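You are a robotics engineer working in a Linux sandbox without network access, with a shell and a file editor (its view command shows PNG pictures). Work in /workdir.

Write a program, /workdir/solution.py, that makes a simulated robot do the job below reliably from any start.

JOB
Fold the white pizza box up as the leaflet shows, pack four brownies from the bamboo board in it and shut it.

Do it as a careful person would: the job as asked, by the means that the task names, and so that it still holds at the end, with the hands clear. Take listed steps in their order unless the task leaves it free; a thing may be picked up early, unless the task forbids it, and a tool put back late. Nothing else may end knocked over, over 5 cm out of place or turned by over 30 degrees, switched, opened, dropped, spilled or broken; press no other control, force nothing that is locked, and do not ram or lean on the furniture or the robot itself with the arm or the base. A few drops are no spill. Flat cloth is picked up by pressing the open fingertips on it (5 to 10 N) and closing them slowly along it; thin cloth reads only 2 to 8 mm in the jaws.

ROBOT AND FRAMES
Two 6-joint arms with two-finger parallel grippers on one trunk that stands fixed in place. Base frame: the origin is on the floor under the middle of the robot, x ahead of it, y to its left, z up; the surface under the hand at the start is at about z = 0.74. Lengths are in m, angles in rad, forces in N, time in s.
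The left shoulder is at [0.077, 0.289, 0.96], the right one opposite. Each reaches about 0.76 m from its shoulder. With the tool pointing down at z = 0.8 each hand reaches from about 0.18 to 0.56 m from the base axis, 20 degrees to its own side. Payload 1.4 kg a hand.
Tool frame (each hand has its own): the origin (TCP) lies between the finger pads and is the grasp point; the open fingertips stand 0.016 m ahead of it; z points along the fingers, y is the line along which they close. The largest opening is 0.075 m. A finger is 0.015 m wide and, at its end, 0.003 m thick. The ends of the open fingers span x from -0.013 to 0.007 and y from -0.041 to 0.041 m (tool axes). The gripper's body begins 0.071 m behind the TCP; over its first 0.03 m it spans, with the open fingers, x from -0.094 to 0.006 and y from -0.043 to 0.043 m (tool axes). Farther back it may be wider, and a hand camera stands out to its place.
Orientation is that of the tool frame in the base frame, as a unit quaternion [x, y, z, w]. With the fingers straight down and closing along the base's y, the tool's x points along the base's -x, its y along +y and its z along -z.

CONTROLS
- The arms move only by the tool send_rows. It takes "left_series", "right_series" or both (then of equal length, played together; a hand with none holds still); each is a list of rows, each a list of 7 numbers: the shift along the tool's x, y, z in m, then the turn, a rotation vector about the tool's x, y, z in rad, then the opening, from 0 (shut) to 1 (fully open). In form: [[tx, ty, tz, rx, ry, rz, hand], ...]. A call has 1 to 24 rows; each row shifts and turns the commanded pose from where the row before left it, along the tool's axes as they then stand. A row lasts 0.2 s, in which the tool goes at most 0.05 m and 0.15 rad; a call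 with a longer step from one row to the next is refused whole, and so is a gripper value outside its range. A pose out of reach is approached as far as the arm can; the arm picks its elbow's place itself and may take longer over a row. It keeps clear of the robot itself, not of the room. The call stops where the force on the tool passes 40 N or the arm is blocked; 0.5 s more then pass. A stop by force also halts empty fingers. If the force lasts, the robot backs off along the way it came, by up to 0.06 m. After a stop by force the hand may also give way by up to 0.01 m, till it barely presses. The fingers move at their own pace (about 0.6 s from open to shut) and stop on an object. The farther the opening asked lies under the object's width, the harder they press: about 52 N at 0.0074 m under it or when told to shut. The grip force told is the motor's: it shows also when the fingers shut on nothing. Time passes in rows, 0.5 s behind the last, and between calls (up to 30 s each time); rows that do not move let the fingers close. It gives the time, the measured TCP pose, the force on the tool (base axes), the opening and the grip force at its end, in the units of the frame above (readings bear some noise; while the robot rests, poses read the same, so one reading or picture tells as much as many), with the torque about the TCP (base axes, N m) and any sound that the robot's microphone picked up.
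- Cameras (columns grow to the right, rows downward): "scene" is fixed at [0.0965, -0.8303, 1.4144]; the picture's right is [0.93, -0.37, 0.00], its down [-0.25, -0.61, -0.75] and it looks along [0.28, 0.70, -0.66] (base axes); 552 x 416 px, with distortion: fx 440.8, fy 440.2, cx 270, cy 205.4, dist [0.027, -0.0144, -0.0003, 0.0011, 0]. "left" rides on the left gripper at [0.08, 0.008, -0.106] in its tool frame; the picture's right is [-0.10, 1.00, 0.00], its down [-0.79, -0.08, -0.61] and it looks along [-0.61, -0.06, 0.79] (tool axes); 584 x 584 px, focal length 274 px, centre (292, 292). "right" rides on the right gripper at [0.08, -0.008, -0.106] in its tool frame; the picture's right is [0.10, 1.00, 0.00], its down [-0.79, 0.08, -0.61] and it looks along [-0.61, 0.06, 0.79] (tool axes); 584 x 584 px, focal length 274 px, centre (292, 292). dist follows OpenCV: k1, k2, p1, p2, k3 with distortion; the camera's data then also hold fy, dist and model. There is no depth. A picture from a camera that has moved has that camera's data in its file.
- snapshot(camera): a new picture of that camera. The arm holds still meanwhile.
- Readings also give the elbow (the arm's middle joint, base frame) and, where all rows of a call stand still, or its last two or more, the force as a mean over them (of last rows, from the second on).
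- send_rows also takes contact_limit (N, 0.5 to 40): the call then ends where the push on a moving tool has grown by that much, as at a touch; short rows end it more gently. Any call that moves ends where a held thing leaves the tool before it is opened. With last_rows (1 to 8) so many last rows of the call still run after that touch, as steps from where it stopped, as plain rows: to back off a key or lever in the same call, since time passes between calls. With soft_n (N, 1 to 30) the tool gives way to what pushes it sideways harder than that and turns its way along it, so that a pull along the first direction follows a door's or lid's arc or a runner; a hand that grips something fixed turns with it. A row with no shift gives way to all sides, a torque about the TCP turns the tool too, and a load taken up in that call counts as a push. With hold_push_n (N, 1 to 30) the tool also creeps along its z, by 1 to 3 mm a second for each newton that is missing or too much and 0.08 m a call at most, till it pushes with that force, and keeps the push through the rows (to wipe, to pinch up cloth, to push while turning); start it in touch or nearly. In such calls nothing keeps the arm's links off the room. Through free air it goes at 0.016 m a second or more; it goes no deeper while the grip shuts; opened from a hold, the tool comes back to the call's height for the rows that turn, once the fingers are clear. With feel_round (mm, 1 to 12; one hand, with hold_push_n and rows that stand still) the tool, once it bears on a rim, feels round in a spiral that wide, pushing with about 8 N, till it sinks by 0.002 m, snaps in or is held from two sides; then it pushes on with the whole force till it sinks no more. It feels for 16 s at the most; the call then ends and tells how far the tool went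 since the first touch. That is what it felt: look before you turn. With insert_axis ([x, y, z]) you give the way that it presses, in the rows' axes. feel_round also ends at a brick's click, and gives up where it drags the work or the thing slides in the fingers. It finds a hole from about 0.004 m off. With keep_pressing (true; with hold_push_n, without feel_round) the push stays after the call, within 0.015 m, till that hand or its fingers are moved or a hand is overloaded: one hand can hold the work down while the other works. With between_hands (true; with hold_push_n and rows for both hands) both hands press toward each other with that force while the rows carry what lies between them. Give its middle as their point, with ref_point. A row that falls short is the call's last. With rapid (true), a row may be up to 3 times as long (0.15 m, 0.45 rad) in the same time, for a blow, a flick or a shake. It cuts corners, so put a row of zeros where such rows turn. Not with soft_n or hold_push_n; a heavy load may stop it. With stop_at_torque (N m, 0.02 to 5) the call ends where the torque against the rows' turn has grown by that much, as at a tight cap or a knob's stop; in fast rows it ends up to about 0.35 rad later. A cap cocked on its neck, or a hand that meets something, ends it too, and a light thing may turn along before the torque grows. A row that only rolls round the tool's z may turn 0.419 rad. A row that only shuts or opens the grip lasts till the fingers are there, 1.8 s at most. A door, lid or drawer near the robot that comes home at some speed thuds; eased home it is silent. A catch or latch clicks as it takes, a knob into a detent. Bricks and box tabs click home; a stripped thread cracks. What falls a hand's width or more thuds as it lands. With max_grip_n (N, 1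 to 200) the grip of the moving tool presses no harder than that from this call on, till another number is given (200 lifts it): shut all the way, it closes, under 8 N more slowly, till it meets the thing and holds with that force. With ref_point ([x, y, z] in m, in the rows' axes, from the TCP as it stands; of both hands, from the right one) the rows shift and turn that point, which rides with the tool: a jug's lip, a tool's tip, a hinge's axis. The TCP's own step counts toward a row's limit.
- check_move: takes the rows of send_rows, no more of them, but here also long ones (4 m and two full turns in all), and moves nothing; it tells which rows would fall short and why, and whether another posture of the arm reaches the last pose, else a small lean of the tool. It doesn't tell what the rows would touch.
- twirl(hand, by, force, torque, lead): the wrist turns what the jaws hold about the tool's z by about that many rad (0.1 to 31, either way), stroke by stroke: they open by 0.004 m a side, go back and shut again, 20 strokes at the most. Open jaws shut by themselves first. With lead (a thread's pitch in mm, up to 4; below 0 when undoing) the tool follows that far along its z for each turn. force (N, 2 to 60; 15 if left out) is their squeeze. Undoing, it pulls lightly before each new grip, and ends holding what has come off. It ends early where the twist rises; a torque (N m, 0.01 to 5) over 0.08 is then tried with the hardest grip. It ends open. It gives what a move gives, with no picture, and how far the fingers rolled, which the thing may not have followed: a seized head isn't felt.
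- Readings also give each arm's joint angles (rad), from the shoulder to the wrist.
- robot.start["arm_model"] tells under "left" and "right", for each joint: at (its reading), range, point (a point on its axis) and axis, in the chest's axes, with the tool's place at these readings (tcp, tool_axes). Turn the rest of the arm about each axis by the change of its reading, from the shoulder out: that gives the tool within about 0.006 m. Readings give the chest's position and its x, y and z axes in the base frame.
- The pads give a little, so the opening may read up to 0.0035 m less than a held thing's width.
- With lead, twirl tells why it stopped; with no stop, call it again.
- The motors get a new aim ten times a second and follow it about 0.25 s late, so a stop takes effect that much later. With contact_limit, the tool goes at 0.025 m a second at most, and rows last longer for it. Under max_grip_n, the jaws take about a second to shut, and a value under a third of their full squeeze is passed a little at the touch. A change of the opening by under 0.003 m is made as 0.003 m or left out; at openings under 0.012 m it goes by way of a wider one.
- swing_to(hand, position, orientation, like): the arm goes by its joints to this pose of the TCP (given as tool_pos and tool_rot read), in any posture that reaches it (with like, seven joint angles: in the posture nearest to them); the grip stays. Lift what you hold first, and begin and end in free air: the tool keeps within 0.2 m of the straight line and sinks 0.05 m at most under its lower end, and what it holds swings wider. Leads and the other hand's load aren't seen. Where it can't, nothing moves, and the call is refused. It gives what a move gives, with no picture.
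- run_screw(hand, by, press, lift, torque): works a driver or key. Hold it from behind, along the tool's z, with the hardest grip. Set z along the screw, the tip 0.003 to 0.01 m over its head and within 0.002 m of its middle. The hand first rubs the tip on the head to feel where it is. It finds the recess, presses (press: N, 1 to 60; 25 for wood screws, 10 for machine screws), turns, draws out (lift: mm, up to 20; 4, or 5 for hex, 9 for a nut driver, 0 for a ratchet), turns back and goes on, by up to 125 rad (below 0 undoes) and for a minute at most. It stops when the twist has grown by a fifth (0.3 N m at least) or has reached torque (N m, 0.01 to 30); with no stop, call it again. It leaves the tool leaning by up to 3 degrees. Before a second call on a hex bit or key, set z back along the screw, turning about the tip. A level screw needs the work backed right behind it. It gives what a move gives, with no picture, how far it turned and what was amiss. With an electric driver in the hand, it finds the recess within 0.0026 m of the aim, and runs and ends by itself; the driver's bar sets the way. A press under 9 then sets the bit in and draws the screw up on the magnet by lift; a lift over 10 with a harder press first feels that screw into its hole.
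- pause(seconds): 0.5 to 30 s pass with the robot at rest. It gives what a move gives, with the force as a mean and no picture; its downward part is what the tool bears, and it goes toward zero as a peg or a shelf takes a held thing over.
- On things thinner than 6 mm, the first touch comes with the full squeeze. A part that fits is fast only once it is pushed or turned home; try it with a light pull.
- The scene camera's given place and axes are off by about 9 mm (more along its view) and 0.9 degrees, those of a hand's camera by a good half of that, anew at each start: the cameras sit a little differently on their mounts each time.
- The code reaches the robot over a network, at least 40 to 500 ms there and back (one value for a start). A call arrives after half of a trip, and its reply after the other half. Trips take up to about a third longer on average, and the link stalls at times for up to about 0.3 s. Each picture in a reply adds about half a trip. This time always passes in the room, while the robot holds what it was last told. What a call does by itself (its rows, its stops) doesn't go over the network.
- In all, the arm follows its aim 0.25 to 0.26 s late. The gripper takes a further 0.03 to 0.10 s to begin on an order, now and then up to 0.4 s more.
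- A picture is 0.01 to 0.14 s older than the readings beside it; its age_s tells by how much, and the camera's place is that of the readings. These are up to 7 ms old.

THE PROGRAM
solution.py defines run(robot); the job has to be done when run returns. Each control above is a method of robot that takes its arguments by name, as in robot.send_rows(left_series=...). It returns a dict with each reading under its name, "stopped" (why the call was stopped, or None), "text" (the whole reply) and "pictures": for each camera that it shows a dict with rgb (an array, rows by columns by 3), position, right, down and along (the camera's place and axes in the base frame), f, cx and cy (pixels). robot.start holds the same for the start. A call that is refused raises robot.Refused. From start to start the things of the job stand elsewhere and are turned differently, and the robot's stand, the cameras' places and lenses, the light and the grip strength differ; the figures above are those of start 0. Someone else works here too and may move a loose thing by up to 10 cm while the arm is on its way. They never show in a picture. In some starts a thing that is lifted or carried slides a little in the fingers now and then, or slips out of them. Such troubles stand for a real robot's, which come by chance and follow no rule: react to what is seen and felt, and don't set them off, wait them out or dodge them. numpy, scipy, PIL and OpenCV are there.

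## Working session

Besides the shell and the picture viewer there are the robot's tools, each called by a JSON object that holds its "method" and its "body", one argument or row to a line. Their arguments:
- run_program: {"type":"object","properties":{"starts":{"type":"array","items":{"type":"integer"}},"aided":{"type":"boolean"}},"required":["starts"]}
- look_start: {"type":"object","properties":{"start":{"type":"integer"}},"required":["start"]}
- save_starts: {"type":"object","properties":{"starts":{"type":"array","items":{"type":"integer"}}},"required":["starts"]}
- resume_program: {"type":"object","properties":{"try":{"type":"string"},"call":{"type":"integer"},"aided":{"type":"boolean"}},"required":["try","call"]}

Start 0 reads:
time: 0.0
left_tool_pos: [0.3133, 0.1156, 0.953]
left_tool_rot: [0.001, 1.0, -0.003, 0.0]
left_ft_force: [-0.2, 0.0, -1.3]
left_torque: [-0.01, 0.04, 0.0]
left_width: 0.0749
left_grip_force: 0.0
left_joint angles: [0.553, 0.298, 0.0, 1.588, 1.253, 1.567, 0.552]
left_elbow: [0.1432, 0.249, 1.2119]
right_tool_pos: [0.3542, -0.1743, 0.9527]
right_tool_rot: [-0.001, 1.0, 0.002, 0.0]
right_ft_force: [-0.6, -0.2, 0.0]
right_torque: [0.01, 0.02, -0.04]
right_width: 0.0749
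right_grip_force: 0.1
right_joint angles: [0.354, 0.342, 0.0, 1.531, 1.267, 1.567, 0.353]
right_elbow: [0.162, -0.2619, 1.2089]
chest position: [-0.0, -0.0, 0.9599]
chest axes: [[1.0, 0.0, 0.0], [0.0, 1.0, 0.0], [0.0, 0.0, 1.0]]
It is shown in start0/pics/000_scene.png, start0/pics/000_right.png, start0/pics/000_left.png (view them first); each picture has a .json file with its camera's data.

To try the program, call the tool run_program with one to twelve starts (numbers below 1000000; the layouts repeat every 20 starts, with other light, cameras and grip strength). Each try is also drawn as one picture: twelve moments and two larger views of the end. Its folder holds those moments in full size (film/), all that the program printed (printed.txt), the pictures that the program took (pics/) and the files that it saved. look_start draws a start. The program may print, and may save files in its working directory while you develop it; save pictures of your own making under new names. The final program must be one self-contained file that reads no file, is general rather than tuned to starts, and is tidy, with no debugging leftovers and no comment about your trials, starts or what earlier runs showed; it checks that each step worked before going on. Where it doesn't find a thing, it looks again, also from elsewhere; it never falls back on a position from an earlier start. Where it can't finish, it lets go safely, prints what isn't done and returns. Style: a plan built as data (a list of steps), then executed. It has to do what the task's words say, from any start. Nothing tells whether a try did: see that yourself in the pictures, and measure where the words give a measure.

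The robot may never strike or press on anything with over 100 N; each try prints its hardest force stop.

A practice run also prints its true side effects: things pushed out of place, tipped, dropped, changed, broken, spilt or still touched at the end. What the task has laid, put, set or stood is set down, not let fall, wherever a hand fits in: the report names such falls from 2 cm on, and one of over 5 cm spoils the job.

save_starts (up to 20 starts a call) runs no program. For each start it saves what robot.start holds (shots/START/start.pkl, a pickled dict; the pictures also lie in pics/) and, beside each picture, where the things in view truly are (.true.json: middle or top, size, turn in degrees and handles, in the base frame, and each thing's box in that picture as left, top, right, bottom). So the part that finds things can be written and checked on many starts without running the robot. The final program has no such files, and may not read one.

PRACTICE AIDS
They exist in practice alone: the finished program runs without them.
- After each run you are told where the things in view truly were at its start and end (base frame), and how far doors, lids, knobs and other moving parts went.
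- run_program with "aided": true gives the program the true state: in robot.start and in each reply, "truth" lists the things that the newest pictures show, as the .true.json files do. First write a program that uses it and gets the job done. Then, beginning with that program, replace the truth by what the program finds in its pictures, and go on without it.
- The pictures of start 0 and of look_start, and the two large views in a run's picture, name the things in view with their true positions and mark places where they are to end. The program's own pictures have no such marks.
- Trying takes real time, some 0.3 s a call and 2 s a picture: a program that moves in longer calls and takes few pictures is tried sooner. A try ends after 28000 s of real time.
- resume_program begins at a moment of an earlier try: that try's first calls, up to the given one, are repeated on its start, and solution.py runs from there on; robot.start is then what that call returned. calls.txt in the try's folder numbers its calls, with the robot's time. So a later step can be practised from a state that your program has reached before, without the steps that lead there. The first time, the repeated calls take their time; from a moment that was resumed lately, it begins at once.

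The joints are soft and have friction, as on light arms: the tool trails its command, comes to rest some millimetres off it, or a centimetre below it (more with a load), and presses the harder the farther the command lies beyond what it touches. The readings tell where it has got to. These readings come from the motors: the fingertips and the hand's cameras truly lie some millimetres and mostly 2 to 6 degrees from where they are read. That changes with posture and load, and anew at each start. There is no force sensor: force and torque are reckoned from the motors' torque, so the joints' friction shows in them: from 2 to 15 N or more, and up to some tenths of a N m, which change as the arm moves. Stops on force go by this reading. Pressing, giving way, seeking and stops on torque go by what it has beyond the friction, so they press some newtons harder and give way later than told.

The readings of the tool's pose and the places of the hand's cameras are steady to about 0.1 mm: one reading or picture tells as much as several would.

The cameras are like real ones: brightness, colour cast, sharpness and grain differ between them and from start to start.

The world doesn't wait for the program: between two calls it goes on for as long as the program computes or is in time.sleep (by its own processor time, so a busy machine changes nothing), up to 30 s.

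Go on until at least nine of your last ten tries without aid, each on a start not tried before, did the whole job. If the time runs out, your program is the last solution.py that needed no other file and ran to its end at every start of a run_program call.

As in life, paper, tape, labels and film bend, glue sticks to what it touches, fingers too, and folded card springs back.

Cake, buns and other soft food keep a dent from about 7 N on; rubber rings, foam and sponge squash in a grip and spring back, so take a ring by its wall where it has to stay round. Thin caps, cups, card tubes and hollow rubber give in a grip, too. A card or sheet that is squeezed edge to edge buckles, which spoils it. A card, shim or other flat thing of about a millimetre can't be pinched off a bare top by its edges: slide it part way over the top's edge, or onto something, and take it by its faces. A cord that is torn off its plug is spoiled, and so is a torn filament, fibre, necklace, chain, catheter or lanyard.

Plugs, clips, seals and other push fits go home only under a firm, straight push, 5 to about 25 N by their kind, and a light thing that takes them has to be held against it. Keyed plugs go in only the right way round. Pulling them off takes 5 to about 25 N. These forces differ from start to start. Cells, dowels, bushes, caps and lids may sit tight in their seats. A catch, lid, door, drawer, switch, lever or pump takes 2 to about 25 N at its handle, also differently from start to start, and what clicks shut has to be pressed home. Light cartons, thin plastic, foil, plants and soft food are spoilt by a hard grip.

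```bash
cd /workdir; ls -laR . | head -50; cat start0/pics/*.json; nproc; free -g; python3 -V; pip list 2>/dev/null
```

```text
.:
total 16
drwxr-xr-x  4 agent agent 4096 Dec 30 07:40 .
drwxr-xr-x 22 root  root  4096 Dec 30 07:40 ..
drwxr-xr-x  2 agent agent 4096 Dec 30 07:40 pics
drwxr-xr-x  3 agent agent 4096 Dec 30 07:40 start0

./pics:
total 8
drwxr-xr-x 2 agent agent 4096 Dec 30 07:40 .
drwxr-xr-x 4 agent agent 4096 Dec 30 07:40 ..

./start0:
total 12
drwxr-xr-x 3 agent agent 4096 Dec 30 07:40 .
drwxr-xr-x 4 agent agent 4096 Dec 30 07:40 ..
drwxr-xr-x 2 agent agent 4096 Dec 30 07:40 pics

./start0/pics:
total 1336
drwxr-xr-x 2 agent agent   4096 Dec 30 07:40 .
drwxr-xr-x 3 agent agent   4096 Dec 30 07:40 ..
-rw-r--r-- 1 agent agent    196 Jan  1  1970 000_left.json
-rw-r--r-- 1 agent agent 520755 Jan  1  1970 000_left.png
-rw-r--r-- 1 agent agent    194 Jan  1  1970 000_right.json
-rw-r--r-- 1 agent agent 468689 Jan  1  1970 000_right.png
-rw-r--r-- 1 agent agent    275 Jan  1  1970 000_scene.json
-rw-r--r-- 1 agent agent 348309 Jan  1  1970 000_scene.png
{"position": [0.2339, 0.1246, 1.0588], "right": [0.1002, 0.995, -0.004], "down": [0.7861, -0.0767, 0.6134], "along": [0.61, -0.0645, -0.7898], "f": 273.7, "cx": 292.0, "cy": 292.0, "age_s": 0.043}{"position": [0.274, -0.1827, 1.0591], "right": [-0.0998, 0.995, 0.003], "down": [0.7863, 0.077, 0.613], "along": [0.6096, 0.0636, -0.7902], "f": 273.7, "cx": 292.0, "cy": 292.0, "age_s": 0.022}{"position": [0.0965, -0.8303, 1.4144], "right": [0.9274, -0.3741, 0.0], "down": [-0.2469, -0.612, -0.7514], "along": [0.2811, 0.6968, -0.6599], "f": 440.8, "cx": 270.0, "cy": 205.4, "fy": 440.2, "dist": [0.027, -0.0144, -0.0003, 0.0011, 0], "model": "radial", "age_s": 0.06}2
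               total        used        free      shared  buff/cache   available
Mem:               3           0           3           0           0           3
Swap:              0           0           0
Python 3.13.15
```

View /workdir/start0/pics/000_scene.png

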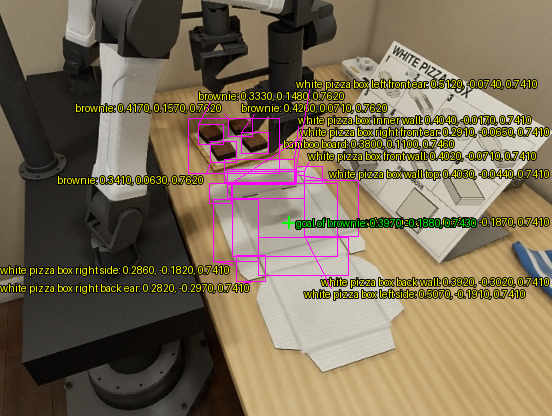

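View /workdir/start0/pics/000_right.png

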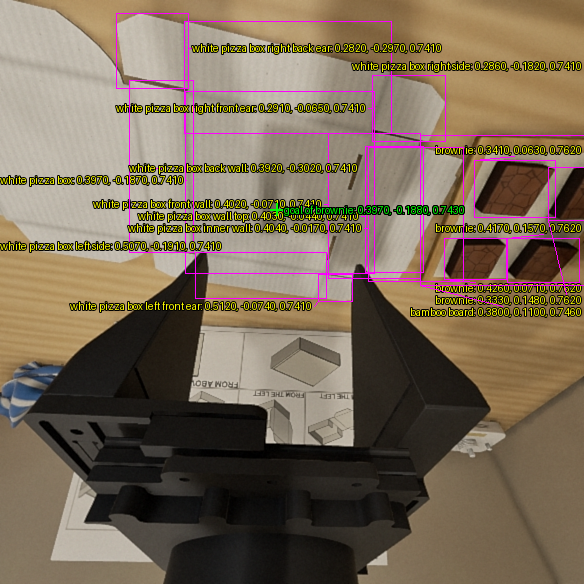

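View /workdir/start0/pics/000_left.png

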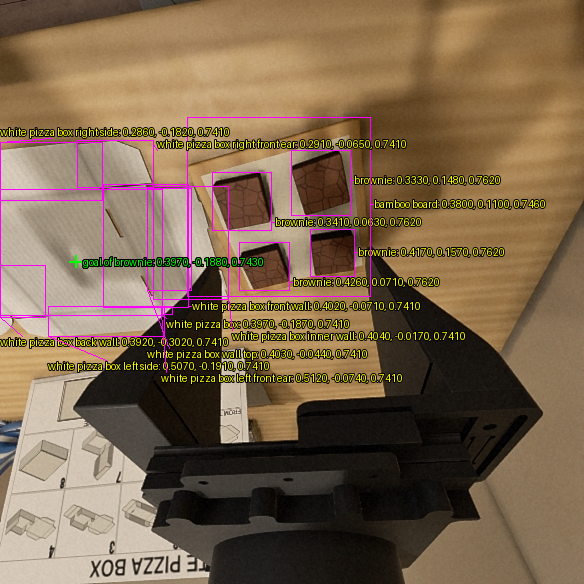

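{"method": "save_starts", "body": {
  "starts": [0,1,2,3,4,5,6,7,8,9,10,11,12,13,14,15,16,17,18,19]
}}

```text
shots/0: start.pkl, pics/000_scene.true.json, pics/000_right.true.json, pics/000_left.true.json
shots/1: start.pkl, pics/000_scene.true.json, pics/000_right.true.json, pics/000_left.true.json
shots/2: start.pkl, pics/000_scene.true.json, pics/000_right.true.json, pics/000_left.true.json
shots/3: start.pkl, pics/000_scene.true.json, pics/000_right.true.json, pics/000_left.true.json
shots/4: start.pkl, pics/000_scene.true.json, pics/000_right.true.json, pics/000_left.true.json
shots/5: start.pkl, pics/000_scene.true.json, pics/000_right.true.json, pics/000_left.true.json
shots/6: start.pkl, pics/000_scene.true.json, pics/000_right.true.json, pics/000_left.true.json
shots/7: start.pkl, pics/000_scene.true.json, pics/000_right.true.json, pics/000_left.true.json
shots/8: start.pkl, pics/000_scene.true.json, pics/000_right.true.json, pics/000_left.true.json
shots/9: start.pkl, pics/000_scene.true.json, pics/000_right.true.json, pics/000_left.true.json
shots/10: start.pkl, pics/000_scene.true.json, pics/000_right.true.json, pics/000_left.true.json
shots/11: start.pkl, pics/000_scene.true.json, pics/000_right.true.json, pics/000_left.true.json
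shots/12: start.pkl, pics/000_scene.true.json, pics/000_right.true.json, pics/000_left.true.json
shots/13: start.pkl, pics/000_scene.true.json, pics/000_right.true.json, pics/000_left.true.json
shots/14: start.pkl, pics/000_scene.true.json, pics/000_right.true.json, pics/000_left.true.json
shots/15: start.pkl, pics/000_scene.true.json, pics/000_right.true.json, pics/000_left.true.json
shots/16: start.pkl, pics/000_scene.true.json, pics/000_right.true.json, pics/000_left.true.json
shots/17: start.pkl, pics/000_scene.true.json, pics/000_right.true.json, pics/000_left.true.json
shots/18: start.pkl, pics/000_scene.true.json, pics/000_right.true.json, pics/000_left.true.json
shots/19: start.pkl, pics/000_scene.true.json, pics/000_right.true.json, pics/000_left.true.json
```

```bash
cd /workdir; ls shots/0 shots/0/pics; cat shots/0/pics/000_scene.true.json; echo; python3 -c "
import pickle, numpy as np
d=pickle.load(open('shots/0/start.pkl','rb'))
for k,v in d.items():
    if k=='pictures':
        for c,p in v.items(): print(c,{a:(b if a!='rgb' else b.shape) for a,b in p.items()})
    else: print(k, v)
"; python3 -c "
import numpy, scipy, cv2, PIL; print(numpy.__version__, scipy.__version__, cv2.__version__, PIL.__version__)
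try:
    import matplotlib; print('mpl')
except Exception as e: print(e)
try:
    import mujoco; print('mujoco')
except Exception as e: print(e)
"
```

```text
shots/0:
pics
start.pkl

shots/0/pics:
000_left.json
000_left.png
000_left.true.json
000_right.json
000_right.png
000_right.true.json
000_scene.json
000_scene.png
000_scene.true.json
{"time_s": 0.0, "things": [{"name": "white pizza box", "centre": [0.397, -0.187, 0.741], "size": [0.173, 0.183, 0.003], "yaw": 178.0, "tilt": 0, "foot_top_z": [0.74, 0.743], "box": [232, 183, 337, 256]}, {"name": "brownie", "centre": [0.341, 0.063, 0.762], "size": [0.05, 0.05, 0.02], "yaw": -86.0, "tilt": 0, "foot_top_z": [0.752, 0.772], "box": [210, 141, 236, 162]}, {"name": "white pizza box inside", "top": [0.397, -0.188, 0.743], "size": [0.146, 0.146], "yaw": 178.0}, {"name": "brownie", "centre": [0.426, 0.071, 0.762], "size": [0.05, 0.05, 0.02], "yaw": -81.0, "tilt": 0, "foot_top_z": [0.752, 0.772], "box": [241, 132, 268, 153]}, {"name": "brownie", "centre": [0.417, 0.157, 0.762], "size": [0.05, 0.05, 0.02], "yaw": -88.0, "tilt": 0, "foot_top_z": [0.752, 0.772], "box": [228, 118, 252, 136]}, {"name": "brownie", "centre": [0.333, 0.148, 0.762], "size": [0.05, 0.05, 0.02], "yaw": -79.0, "tilt": 0, "foot_top_z": [0.752, 0.772], "box": [198, 124, 223, 144]}, {"name": "bamboo board", "centre": [0.38, 0.11, 0.746], "size": [0.18, 0.18, 0.012], "yaw": -83.0, "tilt": 0, "foot_top_z": [0.74, 0.752], "box": [188, 118, 279, 173]}, {"name": "white pizza box right side", "centre": [0.286, -0.182, 0.741], "moves": "turns", "axis": [0.04, 1.0, 0.0], "pivot": [0.31, -0.183, 0.741], "now": 0.0, "shut_open": [90.0, 0.0], "box": [213, 199, 258, 261]}, {"name": "white pizza box front wall", "centre": [0.402, -0.071, 0.741], "moves": "turns", "axis":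 [1.0, -0.04, 0.0], "pivot": [0.401, -0.095, 0.741], "now": -0.0, "shut_open": [90.0, 0.0], "box": [227, 171, 304, 198]}, {"name": "white pizza box right front ear", "centre": [0.291, -0.065, 0.741], "handles": [[0.296, -0.042, 0.741]], "moves": "turns", "axis": [1.0, -0.04, 0.0], "pivot": [0.289, -0.094, 0.741], "now": -0.0, "shut_open": [90.0, 0.0], "box": [209, 183, 231, 203]}, {"name": "white pizza box back wall", "centre": [0.392, -0.302, 0.741], "moves": "turns", "axis": [-1.0, 0.04, 0.0], "pivot": [0.393, -0.278, 0.741], "now": -0.0, "shut_open": [90.0, 0.0], "box": [258, 237, 348, 275]}, {"name": "white pizza box wall top", "centre": [0.403, -0.044, 0.741], "moves": "turns", "axis": [1.0, -0.04, 0.0], "pivot": [0.403, -0.047, 0.741], "now": -0.0, "shut_open": [90.0, 0.0], "box": [227, 169, 295, 184]}, {"name": "white pizza box right back ear", "centre": [0.282, -0.297, 0.741], "handles": [[0.285, -0.318, 0.741]], "moves": "turns", "axis": [-1.0, 0.04, 0.0], "pivot": [0.282, -0.27, 0.741], "now": 0.0, "shut_open": [90.0, 0.0], "box": [236, 255, 265, 281]}, {"name": "white pizza box left side", "centre": [0.507, -0.191, 0.741], "moves": "turns", "axis": [-0.04, -1.0, 0.0], "pivot": [0.483, -0.19, 0.741], "now": 0.0, "shut_open": [90.0, 0.0], "box": [304, 180, 358, 236]}, {"name": "white pizza box inner wall", "centre": [0.404, -0.017, 0.741], "handles": [[0.405, -0.001, 0.741]], "moves": "turns", "axis": [1.0, -0.04, 0.0], "pivot": [0.403, -0.04, 0.741], "now": 0.0, "shut_open": [90.0, 0.0], "box": [224, 159, 294, 182]}, {"name": "white pizza box left front ear", "centre": [0.512, -0.074, 0.741], "handles": [[0.503, -0.051, 0.741]], "moves": "turns", "axis": [1.0, -0.04, 0.0], "pivot": [0.512, -0.103, 0.741], "now": -0.0, "shut_open": [90.0, 0.0], "box": [296, 166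, 322, 183]}]}
stopped None
text time: 0.0
left_tool_pos: [0.3133, 0.1156, 0.953]
left_tool_rot: [0.001, 1.0, -0.003, 0.0]
left_ft_force: [-0.2, 0.0, -1.3]
left_torque: [-0.01, 0.04, 0.0]
left_width: 0.0749
left_grip_force: 0.0
left_joint angles: [0.553, 0.298, 0.0, 1.588, 1.253, 1.567, 0.552]
left_elbow: [0.1432, 0.249, 1.2119]
right_tool_pos: [0.3542, -0.1743, 0.9527]
right_tool_rot: [-0.001, 1.0, 0.002, 0.0]
right_ft_force: [-0.6, -0.2, 0.0]
right_torque: [0.01, 0.02, -0.04]
right_width: 0.0749
right_grip_force: 0.1
right_joint angles: [0.354, 0.342, 0.0, 1.531, 1.267, 1.567, 0.353]
right_elbow: [0.162, -0.2619, 1.2089]
chest position: [-0.0, -0.0, 0.9599]
chest axes: [[1.0, 0.0, 0.0], [0.0, 1.0, 0.0], [0.0, 0.0, 1.0]]
time 0.0
left_tool_pos [0.3133, 0.1156, 0.953]
left_tool_rot [0.001, 1.0, -0.003, 0.0]
left_ft_force [-0.2, 0.0, -1.3]
left_torque [-0.01, 0.04, 0.0]
left_width 0.0749
left_grip_force 0.0
left_joint angles [0.553, 0.298, 0.0, 1.588, 1.253, 1.567, 0.552]
left_elbow [0.1432, 0.249, 1.2119]
right_tool_pos [0.3542, -0.1743, 0.9527]
right_tool_rot [-0.001, 1.0, 0.002, 0.0]
right_ft_force [-0.6, -0.2, 0.0]
right_torque [0.01, 0.02, -0.04]
right_width 0.0749
right_grip_force 0.1
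right_joint angles [0.354, 0.342, 0.0, 1.531, 1.267, 1.567, 0.353]
right_elbow [0.162, -0.2619, 1.2089]
chest position [-0.0, -0.0, 0.9599]
chest axes [[1.0, 0.0, 0.0], [0.0, 1.0, 0.0], [0.0, 0.0, 1.0]]
scene {'position': array([ 0.0965, -0.8303,  1.4144]), 'right': array([ 0.9274, -0.3741,  0.    ]), 'down': array([-0.2469, -0.612 , -0.7514]), 'along': array([ 0.2811,  0.6968, -0.6599]), 'f': 440.8, 'cx': 270.0, 'cy': 205.4, 'fy': 440.2, 'dist': array([ 0.027 , -0.0144, -0.0003,  0.0011,  0.    ]), 'model': 'radial', 'age_s': 0.06, 'rgb': (416, 552, 3)}
right {'position': array([ 0.274 , -0.1827,  1.0591]), 'right': array([-0.0998,  0.995 ,  0.003 ]), 'down': array([0.7863, 0.077 , 0.613 ]), 'along': array([ 0.6096,  0.0636, -0.7902]), 'f': 273.7, 'cx': 292.0, 'cy': 292.0, 'age_s': 0.022, 'rgb': (584, 584, 3)}
left {'position': array([0.2339, 0.1246, 1.0588]), 'right': array([ 0.1002,  0.995 , -0.004 ]), 'down': array([ 0.7861, -0.0767,  0.6134]), 'along': array([ 0.61  , -0.0645, -0.7898]), 'f': 273.7, 'cx': 292.0, 'cy': 292.0, 'age_s': 0.043, 'rgb': (584, 584, 3)}
arm_model {'left': {'at': [0.55397, 0.2988, 0.0, 1.5879, 1.25245, 1.56696, 0.55135], 'range': [[-2.58309, 3.01942], [-1.53589, 2.05949], [0.0, 0.0], [0.03491, 3.05433], [-1.53589, 1.53589], [0.03491, 3.10669], [-2.05949, 2.05949]], 'point': [[0.06, 0.3, -0.0409], [0.077, 0.2895, 0.0], [0.077, 0.2895, 0.0], [0.1431, 0.2486, 0.2523], [0.357, 0.1163, 0.2332], [0.3907, 0.0954, 0.1593], [0.3571, 0.116, 0.1239]], 'axis': [[0.0, 0.0, -1.0], [0.5261, 0.8504, 0.0], [0.0, 0.0, 0.0], [0.5261, 0.8504, 0.0], [0.5261, 0.8504, 0.0], [0.8504, -0.5261, 0.0024], [-0.0001, 0.0045, 1.0]], 'slides': [False, False, False, False, False, False, False], 'tcp': [0.3132, 0.1156, -0.0071], 'tool_axes': [[-1.0, 0.0026, -0.0001], [0.0026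, 1.0, -0.0045], [0.0001, -0.0045, -1.0]]}, 'right': {'at': [0.35465, 0.34278, 0.0, 1.53013, 1.26746, 1.56818, 0.35273], 'range': [[-2.58309, 3.01942], [-1.53589, 2.05949], [0.0, 0.0], [0.03491, 3.05433], [-1.53589, 1.53589], [0.03491, 3.10669], [-2.05949, 2.05949]], 'point': [[0.06, -0.3, -0.0409], [0.0787, -0.293, 0.0], [0.0787, -0.293, 0.0], [0.162, -0.2622, 0.2486], [0.3981, -0.1748, 0.233], [0.4352, -0.1611, 0.159], [0.3981, -0.1747, 0.1237]], 'axis': [[0.0, 0.0, 1.0], [-0.3473, 0.9378, 0.0], [0.0, 0.0, 0.0], [-0.3473, 0.9378, 0.0], [-0.3473, 0.9378, 0.0], [-0.9378, -0.3473, -0.0011], [0.0001, 0.0029, -1.0]], 'slides': [False, False, False, False, False, False, False], 'tcp': [0.3542, -0.1744, -0.0073], 'tool_axes': [[-1.0, -0.002, -0.0001], [-0.002, 1.0, 0.0029], [0.0001, 0.0029, -1.0]]}}
2.3.5 1.16.1 4.12.0 12.3.0
No module named 'matplotlib'
mujoco
```

```bash
cd /workdir; mkdir -p tmp; python3 -c "
from PIL import Image
W=Image.new('RGB',(552*4,416*5))
for i in range(20):
    W.paste(Image.open(f'shots/{i}/pics/000_scene.png'),((i%4)*552,(i//4)*416))
W.save('tmp/all_scene.png')
Image.open('shots/0/pics/000_scene.png').resize((1656,1248),Image.LANCZOS).save('tmp/s0.png')
"
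```

```text
(no output)
```

View /workdir/tmp/all_scene.png

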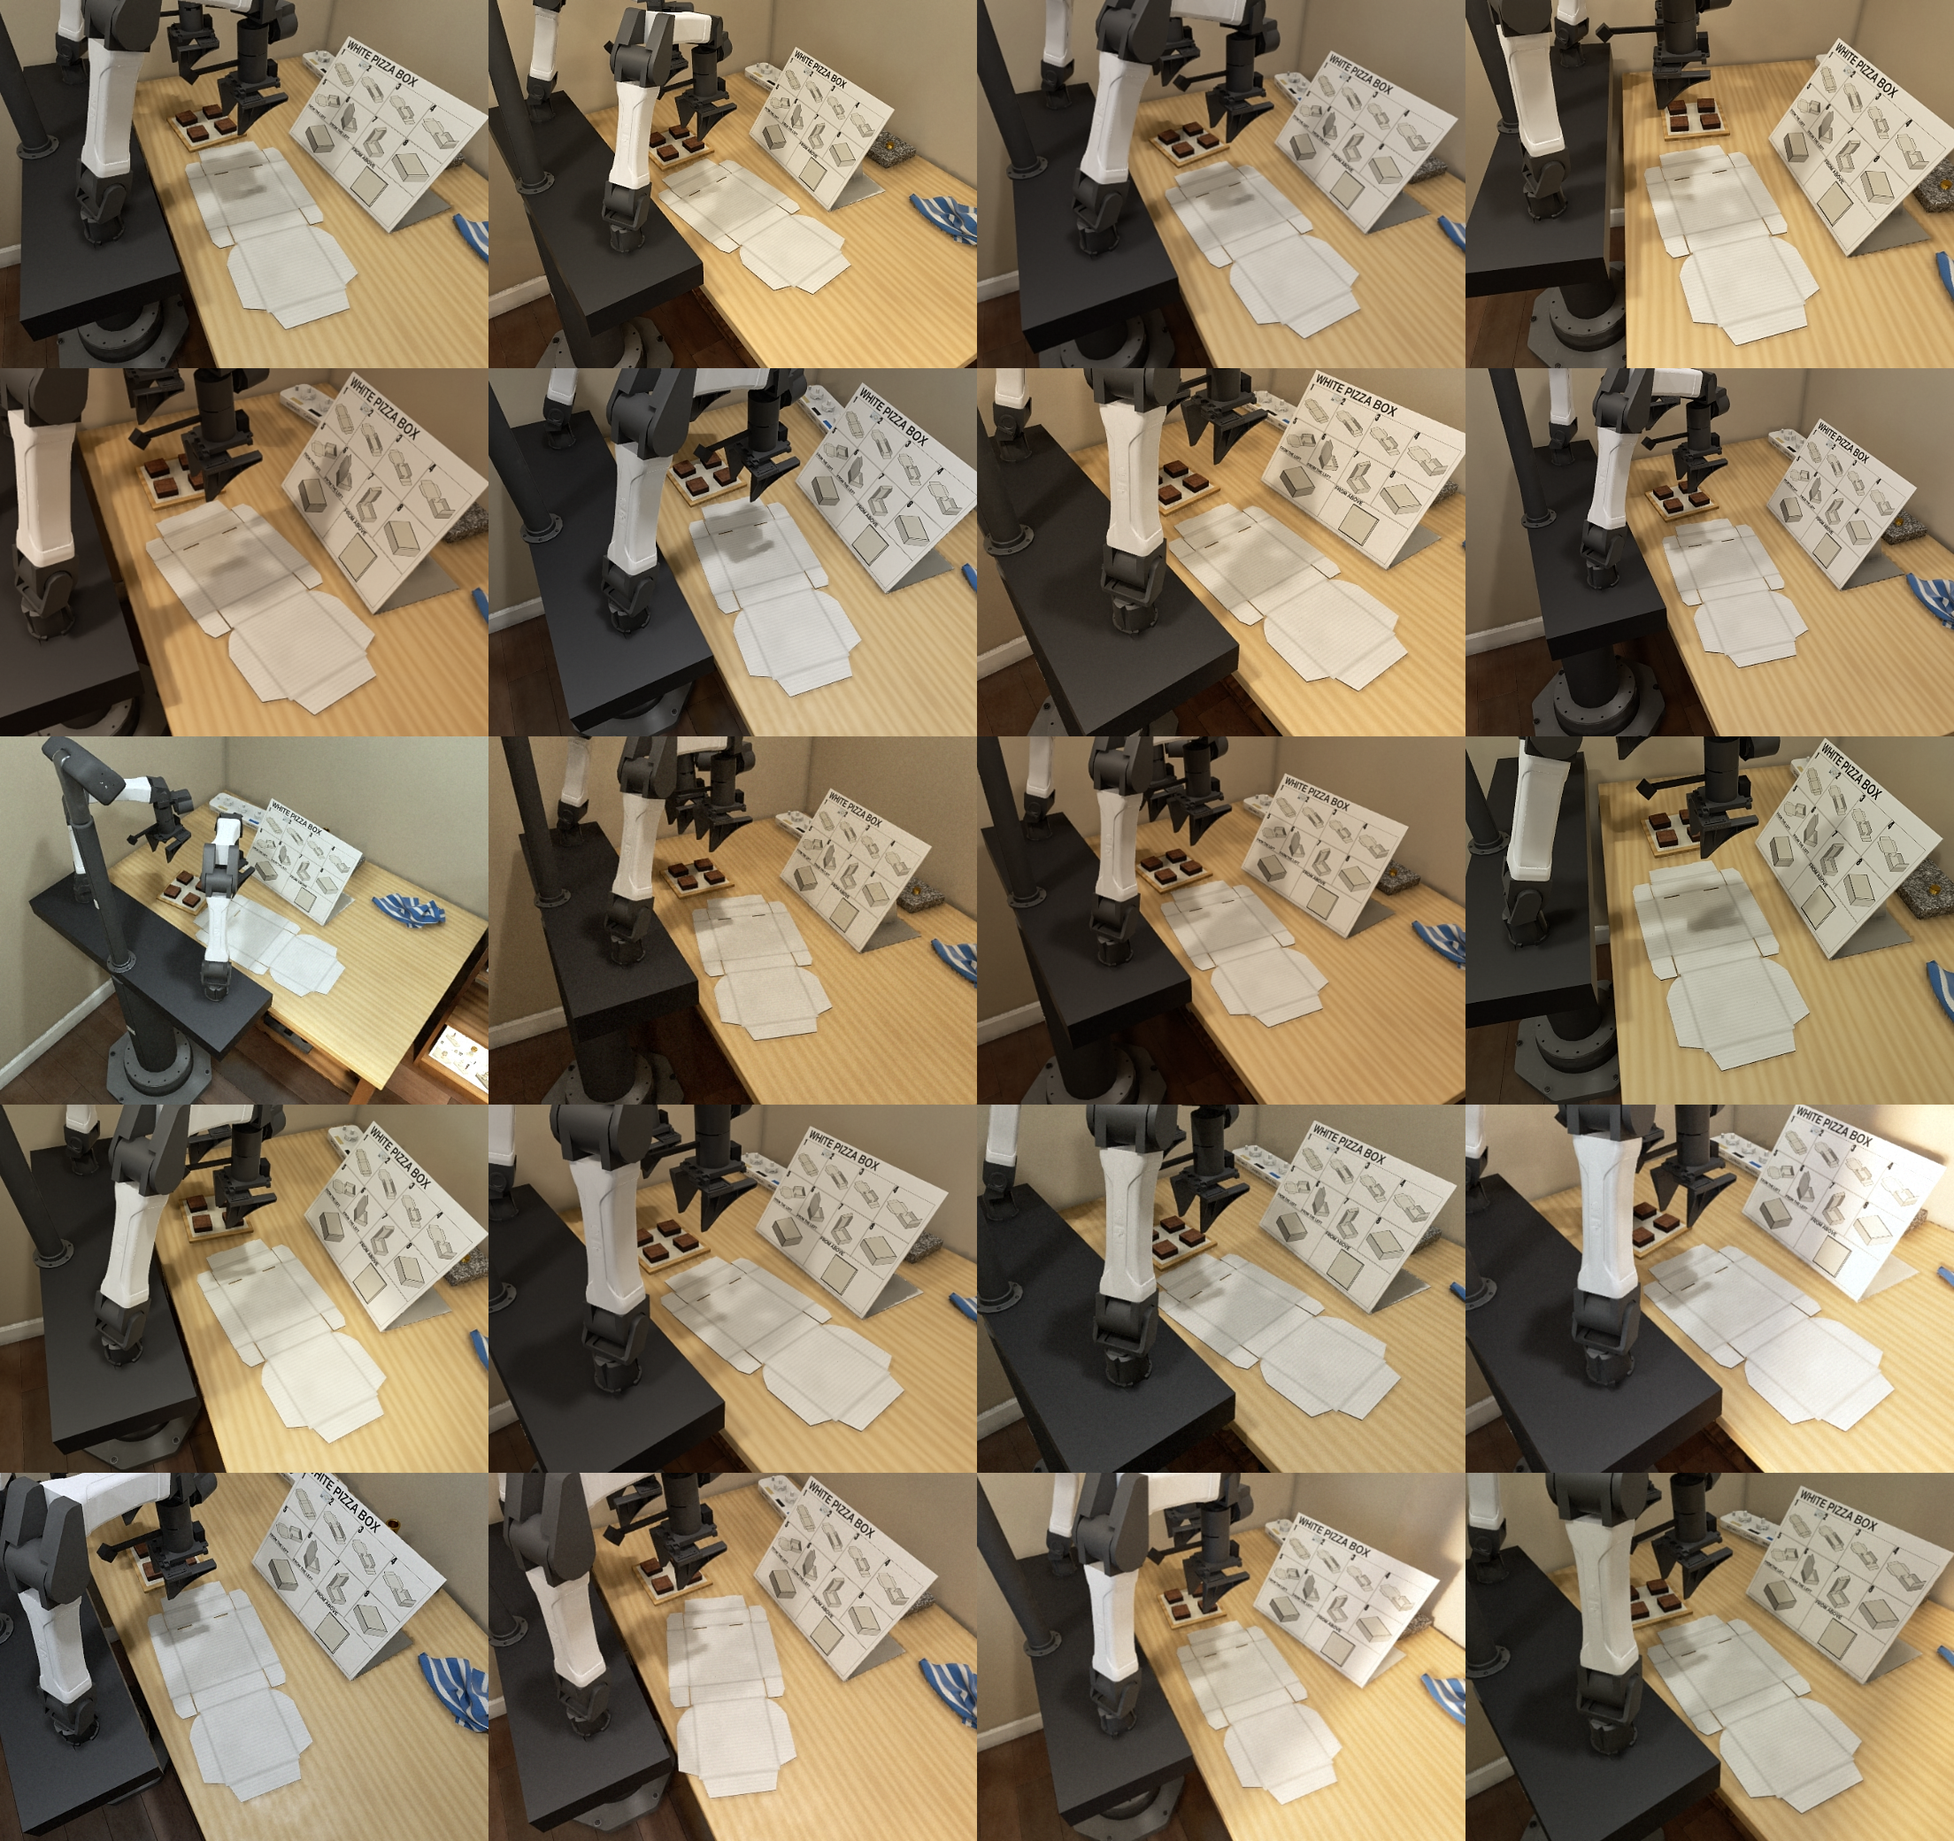

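View /workdir/tmp/s0.png

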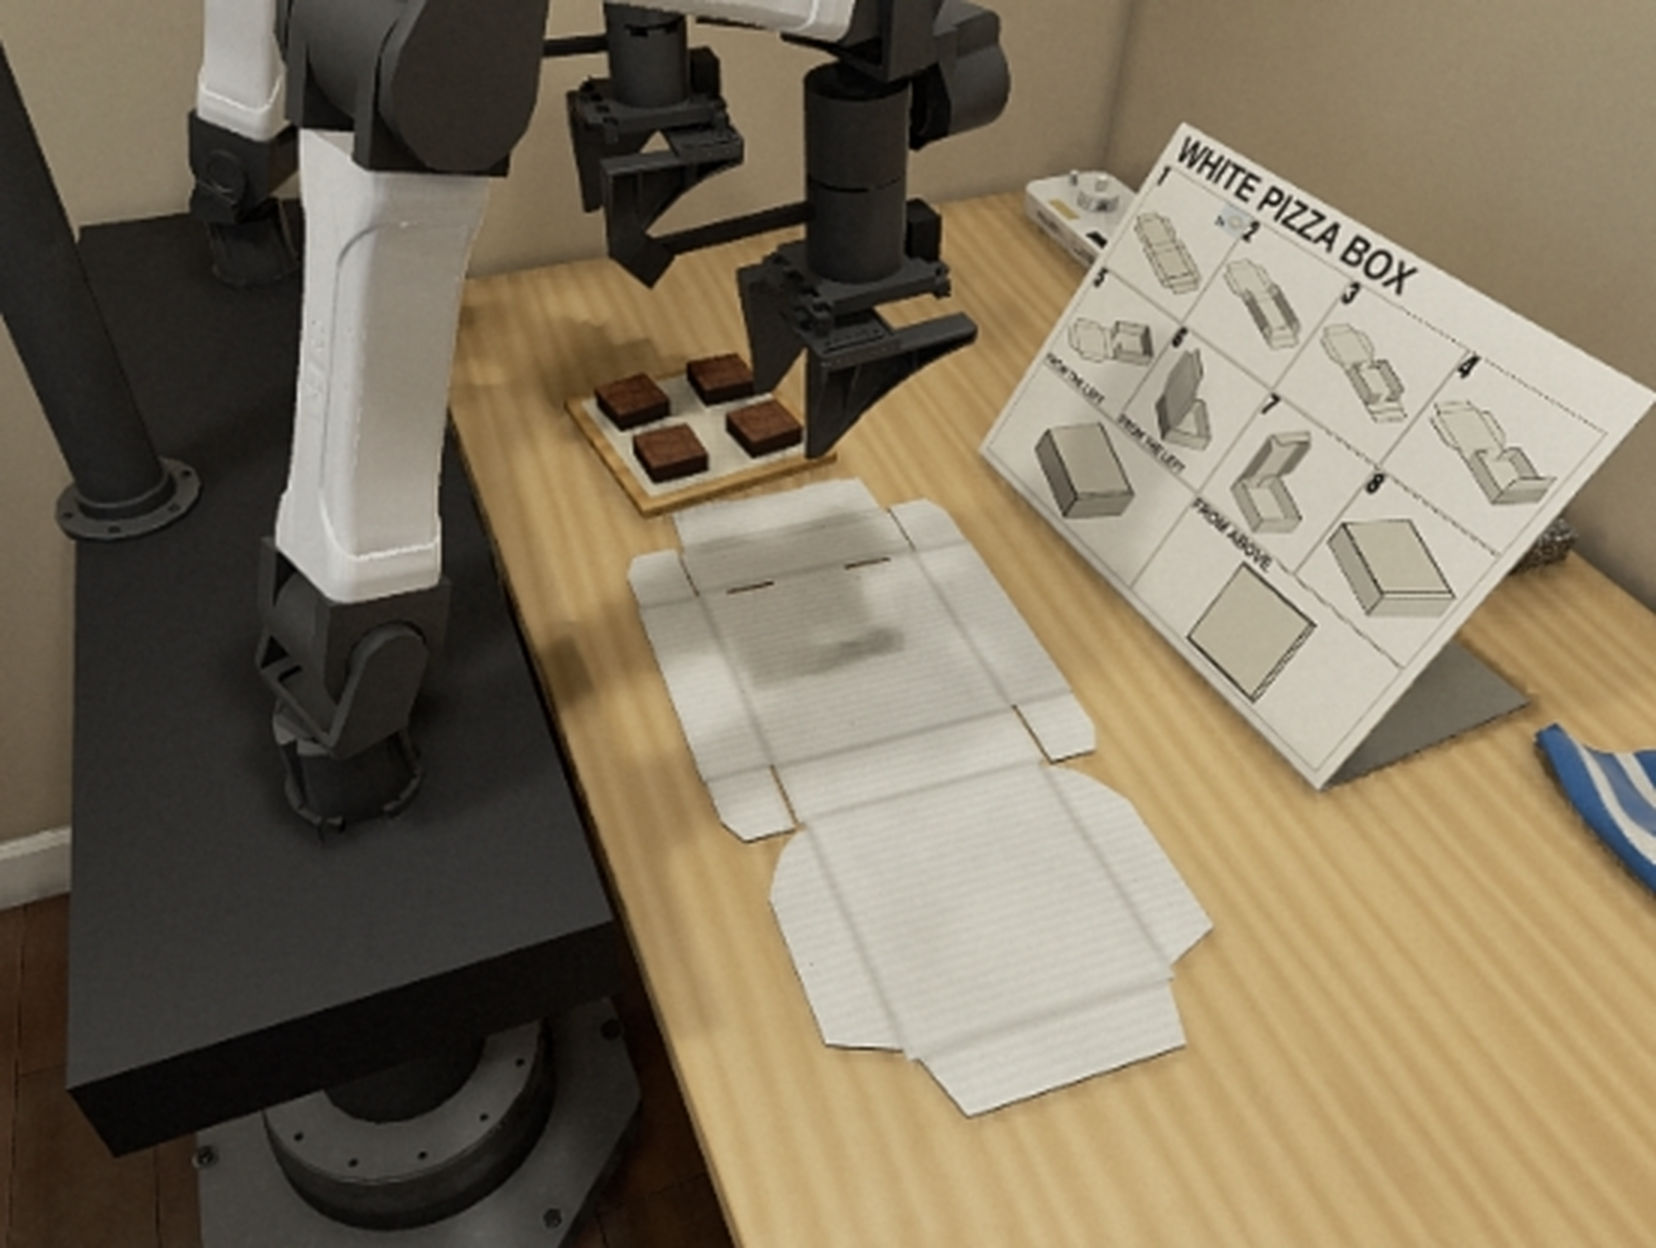

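```bash
cd /workdir; python3 -c "
import json, pickle, numpy as np
names=set()
for i in range(20):
    th={}
    br=[]
    for c in ['scene','left','right']:
        t=json.load(open(f'shots/{i}/pics/000_{c}.true.json'))['things']
        for x in t:
            names.add(x['name'])
            if x['name']=='brownie':
                if x['centre'] not in [b['centre'] for b in br]: br.append(x)
            else: th[x['name']]=x
    b=th['white pizza box']; bb=th['bamboo board']
    d=pickle.load(open(f'shots/{i}/start.pkl','rb'))
    print(i,b['centre'],b['size'],b['yaw'],'| board',bb['centre'],bb['yaw'],bb['size'],len(br),br[0]['size'],[x['yaw'] for x in br], d['left_tool_pos'], d['right_tool_pos'], d['chest position'])
print(names)
"

```

```text
0 [0.397, -0.187, 0.741] [0.173, 0.183, 0.003] 178.0 | board [0.38, 0.11, 0.746] -83.0 [0.18, 0.18, 0.012] 4 [0.05, 0.05, 0.02] [-86.0, -81.0, -88.0, -79.0] [0.3133, 0.1156, 0.953] [0.3542, -0.1743, 0.9527] [-0.0, -0.0, 0.9599]
1 [0.383, -0.185, 0.741] [0.173, 0.183, 0.003] -172.0 | board [0.381, 0.12, 0.746] -88.0 [0.18, 0.18, 0.012] 4 [0.05, 0.05, 0.02] [-86.0, -84.0, -93.0, -91.0] [0.3143, 0.1131, 0.973] [0.3164, -0.1095, 0.9528] [-0.0, 0.0, 0.9599]
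2 [0.385, -0.203, 0.741] [0.173, 0.183, 0.003] -176.0 | board [0.386, 0.12, 0.746] -79.0 [0.18, 0.18, 0.012] 4 [0.05, 0.05, 0.02] [-77.0, -82.0, -75.0, -84.0] [0.3146, 0.1143, 0.9788] [0.3606, -0.1616, 0.9527] [-0.0001, 0.0001, 0.96]
3 [0.383, -0.2, 0.741] [0.173, 0.183, 0.003] -172.0 | board [0.385, 0.13, 0.746] -90.0 [0.18, 0.18, 0.012] 4 [0.05, 0.05, 0.02] [-86.0, -95.0, -88.0, -93.0] [0.3081, 0.1305, 0.9896] [0.2883, -0.1679, 1.0077] [-0.0, 0.0001, 0.96]
4 [0.401, -0.18, 0.741] [0.173, 0.183, 0.003] -170.0 | board [0.385, 0.13, 0.746] -90.0 [0.18, 0.18, 0.012] 4 [0.05, 0.05, 0.02] [-93.0, -88.0, -86.0, -95.0] [0.3097, 0.1245, 0.9529] [0.3539, -0.1728, 0.953] [-0.0001, 0.0001, 0.9599]
5 [0.389, -0.178, 0.741] [0.173, 0.183, 0.003] 172.0 | board [0.393, 0.133, 0.746] -86.0 [0.18, 0.18, 0.012] 4 [0.05, 0.05, 0.02] [-91.0, -84.0, -89.0, -82.0] [0.3631, 0.1582, 0.9524] [0.3597, -0.1625, 0.953] [0.0002, -0.0001, 0.9601]
6 [0.383, -0.198, 0.741] [0.173, 0.183, 0.003] -179.0 | board [0.38, 0.132, 0.746] -84.0 [0.18, 0.18, 0.012] 4 [0.05, 0.05, 0.02] [-80.0, -87.0, -82.0, -89.0] [0.3094, 0.1269, 0.9528] [0.302, -0.142, 1.0085] [0.0, -0.0001, 0.9599]
7 [0.381, -0.199, 0.741] [0.173, 0.183, 0.003] 174.0 | board [0.381, 0.127, 0.746] -85.0 [0.18, 0.18, 0.012] 4 [0.05, 0.05, 0.02] [-81.0, -83.0, -88.0, -90.0] [0.2925, 0.1603, 1.0148] [0.3175, -0.1032, 0.9528] [-0.0, 0.0002, 0.96]
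8 [0.376, -0.173, 0.741] [0.173, 0.183, 0.003] -176.0 | board [0.381, 0.126, 0.746] -79.0 [0.18, 0.18, 0.012] 4 [0.05, 0.05, 0.02] [-82.0, -84.0, -75.0, -77.0] [0.2933, 0.1581, 0.985] [0.3217, -0.0921, 0.9526] [0.0, -0.0001, 0.9601]
9 [0.396, -0.202, 0.741] [0.173, 0.183, 0.003] 165.0 | board [0.385, 0.13, 0.746] -90.0 [0.18, 0.18, 0.012] 4 [0.05, 0.05, 0.02] [-95.0, -86.0, -93.0, -88.0] [0.3176, 0.1013, 0.9532] [0.3128, -0.1168, 0.9987] [-0.0001, -0.0001, 0.96]
10 [0.388, -0.185, 0.741] [0.173, 0.183, 0.003] 174.0 | board [0.38, 0.116, 0.746] -85.0 [0.18, 0.18, 0.012] 4 [0.05, 0.05, 0.02] [-83.0, -90.0, -88.0, -81.0] [0.3119, 0.1201, 0.9527] [0.3071, -0.1304, 0.9975] [-0.0001, 0.0, 0.9599]Traceback (most recent call last):
  File "<string>", line 14, in <module>
    b=th['white pizza box']; bb=th['bamboo board']
                                ~~^^^^^^^^^^^^^^^^
KeyError: 'bamboo board'
```

```bash
cd /workdir; cat > solution.py <<'EOF'
import numpy as np
from scipy.spatial.transform import Rotation as R
from PIL import Image
def run(robot):
    s=robot.start
    print(s.keys())
    # look at the leaflet with the right camera
    def look(hand,pos,pitch,name,yaw=0):
        Rm=R.from_euler('z',yaw,degrees=True)*R.from_euler('y',-pitch,degrees=True)*R.from_quat([0,1,0,0])
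        try:
            r=robot.swing_to(hand=hand,position=list(pos),orientation=list(Rm.as_quat()))
            print(r['text'])
        except robot.Refused as e:
            print('refused',e); return
        r=robot.snapshot(camera=hand)
        Image.fromarray(r['pictures'][hand]['rgb']).save(name+'.png')
    look('right',[0.45,-0.15,0.98],35,'a')
    look('right',[0.53,-0.10,0.98],35,'b')
    look('right',[0.55,-0.20,0.98],35,'c')
    look('right',[0.55,-0.02,0.98],35,'d')
    look('right',[0.42,-0.30,0.98],-20,'e')
    look('right',[0.42,-0.45,0.95],-20,'f')
    r=robot.snapshot(camera='scene')
    print(r['text'])
    r=robot.send_rows(right_series=[[0,0,0,0,0,0,0]]*3)
    print(r['text'], r['pictures'].keys())
EOF
```

```text
(no output)
```

{"method": "run_program", "body": {
  "starts": [0],
  "aided": true
}}

```text
start 0: the program ran to its end; ended at 8 s after 12 calls; force stops 0; side effects: none; picture: runs/002_start0/film.png
truly, at the start (base frame, m): white pizza box middle [0.397, -0.187, 0.741], turned 178.0 degrees; brownie middle [0.341, 0.063, 0.762], turned -86.0 degrees; white pizza box inside top [0.397, -0.188, 0.743], turned 178.0 degrees; brownie middle [0.426, 0.071, 0.762], turned -81.0 degrees; brownie middle [0.417, 0.157, 0.762], turned -88.0 degrees; brownie middle [0.333, 0.148, 0.762], turned -79.0 degrees; bamboo board middle [0.38, 0.11, 0.746], turned -83.0 degrees; white pizza box right side middle [0.286, -0.182, 0.741], turned to 0.0 degrees (shut 90.0, open 0.0); white pizza box front wall middle [0.402, -0.071, 0.741], turned to -0.0 degrees (shut 90.0, open 0.0); white pizza box right front ear middle [0.291, -0.065, 0.741], turned to -0.0 degrees (shut 90.0, open 0.0); white pizza box back wall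 middle [0.392, -0.302, 0.741], turned to -0.0 degrees (shut 90.0, open 0.0); white pizza box wall top middle [0.403, -0.044, 0.741], turned to -0.0 degrees (shut 90.0, open 0.0); white pizza box right back ear middle [0.282, -0.297, 0.741], turned to 0.0 degrees (shut 90.0, open 0.0); white pizza box left side middle [0.507, -0.191, 0.741], turned to 0.0 degrees (shut 90.0, open 0.0); white pizza box inner wall middle [0.404, -0.017, 0.741], turned to 0.0 degrees (shut 90.0, open 0.0); white pizza box left front ear middle [0.512, -0.074, 0.741], turned to -0.0 degrees (shut 90.0, open 0.0)
truly, at the end (base frame, m): white pizza box middle [0.397, -0.187, 0.741], turned 178.0 degrees; brownie middle [0.341, 0.063, 0.762], turned -86.0 degrees; white pizza box inside top [0.397, -0.188, 0.743], turned 178.0 degrees; brownie middle [0.426, 0.071, 0.762], turned -81.0 degrees; brownie middle [0.417, 0.157, 0.762], turned -88.0 degrees; brownie middle [0.333, 0.148, 0.762], turned -79.0 degrees; bamboo board middle [0.38, 0.11, 0.746], turned -83.0 degrees; white pizza box left front ear middle [0.512, -0.074, 0.741], turned to -0.0 degrees (shut 90.0, open 0.0); white pizza box inner wall middle [0.404, -0.017, 0.741], turned to 0.0 degrees (shut 90.0, open 0.0); white pizza box right front ear middle [0.291, -0.065, 0.741], turned to -0.0 degrees (shut 90.0, open 0.0); white pizza box wall top middle [0.403, -0.044, 0.741], turned to -0.0 degrees (shut 90.0, open 0.0); white pizza box front wall middle [0.402, -0.071, 0.741], turned to -0.0 degrees (shut 90.0, open 0.0); pizza box leaflet middle [0.709, -0.201, 0.873], turned -85.0 degrees; white pizza box left side middle [0.507, -0.191, 0.741], turned to 0.0 degrees (shut 90.0, open 0.0); white pizza box right side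 middle [0.286, -0.182, 0.741], turned to 0.0 degrees (shut 90.0, open 0.0); white pizza box left back ear middle [0.502, -0.306, 0.741], turned to 0.0 degrees (shut 90.0, open 0.0)
truly, parts that move: white pizza box right side turns from 90 (shut) to 0 (open) degrees: 0 at the start, 0 to 0 on the way, 0 at the end; white pizza box front wall turns from 90 (shut) to 0 (open) degrees: -0 at the start, -0 to -0 on the way, -0 at the end; white pizza box right front ear turns from 90 (shut) to 0 (open) degrees: -0 at the start, -0 to -0 on the way, -0 at the end; white pizza box back wall turns from 90 (shut) to 0 (open) degrees: -0 at the start, -0 to -0 on the way, -0 at the end; white pizza box wall top turns from 90 (shut) to 0 (open) degrees: -0 at the start, -0 to -0 on the way, -0 at the end; white pizza box right back ear turns from 90 (shut) to 0 (open) degrees: 0 at the start, 0 to 0 on the way, 0 at the end; white pizza box left side turns from 90 (shut) to 0 (open) degrees: 0 at the start, 0 to 0 on the way, 0 at the end; white pizza box inner wall turns from 90 (shut) to 0 (open) degrees: 0 at the start, 0 to 0 on the way, 0 at the end
.377]
right_elbow: [0.2091, -0.2269, 1.18]
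chest position: [-0.0, -0.0, 0.9599]
chest axes: [[1.0, 0.0, 0.0], [0.0, 1.0, 0.0], [0.0, 0.0, 1.0]]
time: 3.9
left_tool_pos: [0.3132, 0.1155, 0.953]
left_tool_rot: [0.002, 1.0, -0.003, 0.0]
left_ft_force: [0.2, -0.5, 1.1]
left_torque: [0.0, 0.02, 0.01]
left_width: 0.0749
left_grip_force: 0.0
left_joint angles: [0.555, 0.298, 0.0, 1.588, 1.253, 1.567, 0.552]
left_elbow: [0.1432, 0.249, 1.2119]
right_tool_pos: [0.5503, -0.1999, 0.9799]
right_tool_rot: [0.002, 0.954, -0.002, 0.3]
right_ft_force: [3.9, 0.3, 0.8]
right_torque: [0.01, -0.02, 0.0]
right_width: 0.0749
right_grip_force: 0.0
right_joint angles: [0.229, 0.511, 0.0, 1.248, 0.785, 1.705, 0.19]
right_elbow: [0.2053, -0.2659, 1.1902]
chest position: [-0.0, -0.0, 0.9599]
chest axes: [[1.0, 0.0, 0.0], [0.0, 1.0, 0.0], [0.0, 0.0, 1.0]]
time: 5.8
left_tool_pos: [0.3132, 0.1156, 0.9531]
left_tool_rot: [0.002, 1.0, -0.003, 0.0]
left_ft_force: [0.2, -0.2, -0.2]
left_torque: [0.0, 0.0, -0.02]
left_width: 0.0749
left_grip_force: 0.0
left_joint angles: [0.553, 0.298, 0.0, 1.588, 1.253, 1.567, 0.552]
left_elbow: [0.1432, 0.249, 1.2119]
right_tool_pos: [0.5482, -0.0203, 0.9832]
right_tool_rot: [-0.001, 0.953, 0.002, 0.304]
right_ft_force: [-0.7, -1.0, 0.6]
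right_torque: [0.02, -0.02, 0.03]
right_width: 0.0749
right_grip_force: 0.1
right_joint angles: [0.578, 1.026, 0.0, 0.328, 1.246, 1.888, 0.487]
right_elbow: [0.2661, -0.1662, 1.0971]
chest position: [-0.0, -0.0, 0.9599]
chest axes: [[1.0, 0.0001, 0.0], [-0.0001, 1.0, 0.0], [0.0, 0.0, 1.0]]
refused it found no way there; nothing moved
refused it found no way there; nothing moved
taken
time: 8.1
left_tool_pos: [0.3132, 0.1155, 0.953]
left_tool_rot: [0.002, 1.0, -0.003, 0.0]
left_ft_force: [0.0, -0.5, 0.2]
left_mean force: [0.11, -0.32, -0.21]
left_torque: [-0.02, -0.01, 0.01]
left_width: 0.0749
left_grip_force: 0.1
left_joint angles: [0.555, 0.298, 0.0, 1.588, 1.253, 1.567, 0.552]
left_elbow: [0.1432, 0.249, 1.2119]
right_tool_pos: [0.5495, -0.0199, 0.9811]
right_tool_rot: [-0.001, 0.953, 0.002, 0.304]
right_ft_force: [-1.2, -0.8, -0.3]
right_mean force: [-1.0, -0.53, -0.14]
right_torque: [0.02, 0.0, 0.0]
right_width: 0.0
right_grip_force: 33.1
right_joint angles: [0.576, 1.038, 0.0, 0.316, 1.248, 1.888, 0.487]
right_elbow: [0.267, -0.1651, 1.0942]
right joints allow a turn about the tool's z of: [1.571, 0.0]
chest position: [-0.0, -0.0, 0.9599]
chest axes: [[1.0, 0.0, 0.0], [0.0, 1.0, 0.0], [0.0, 0.0, 1.0]] dict_keys([])
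```

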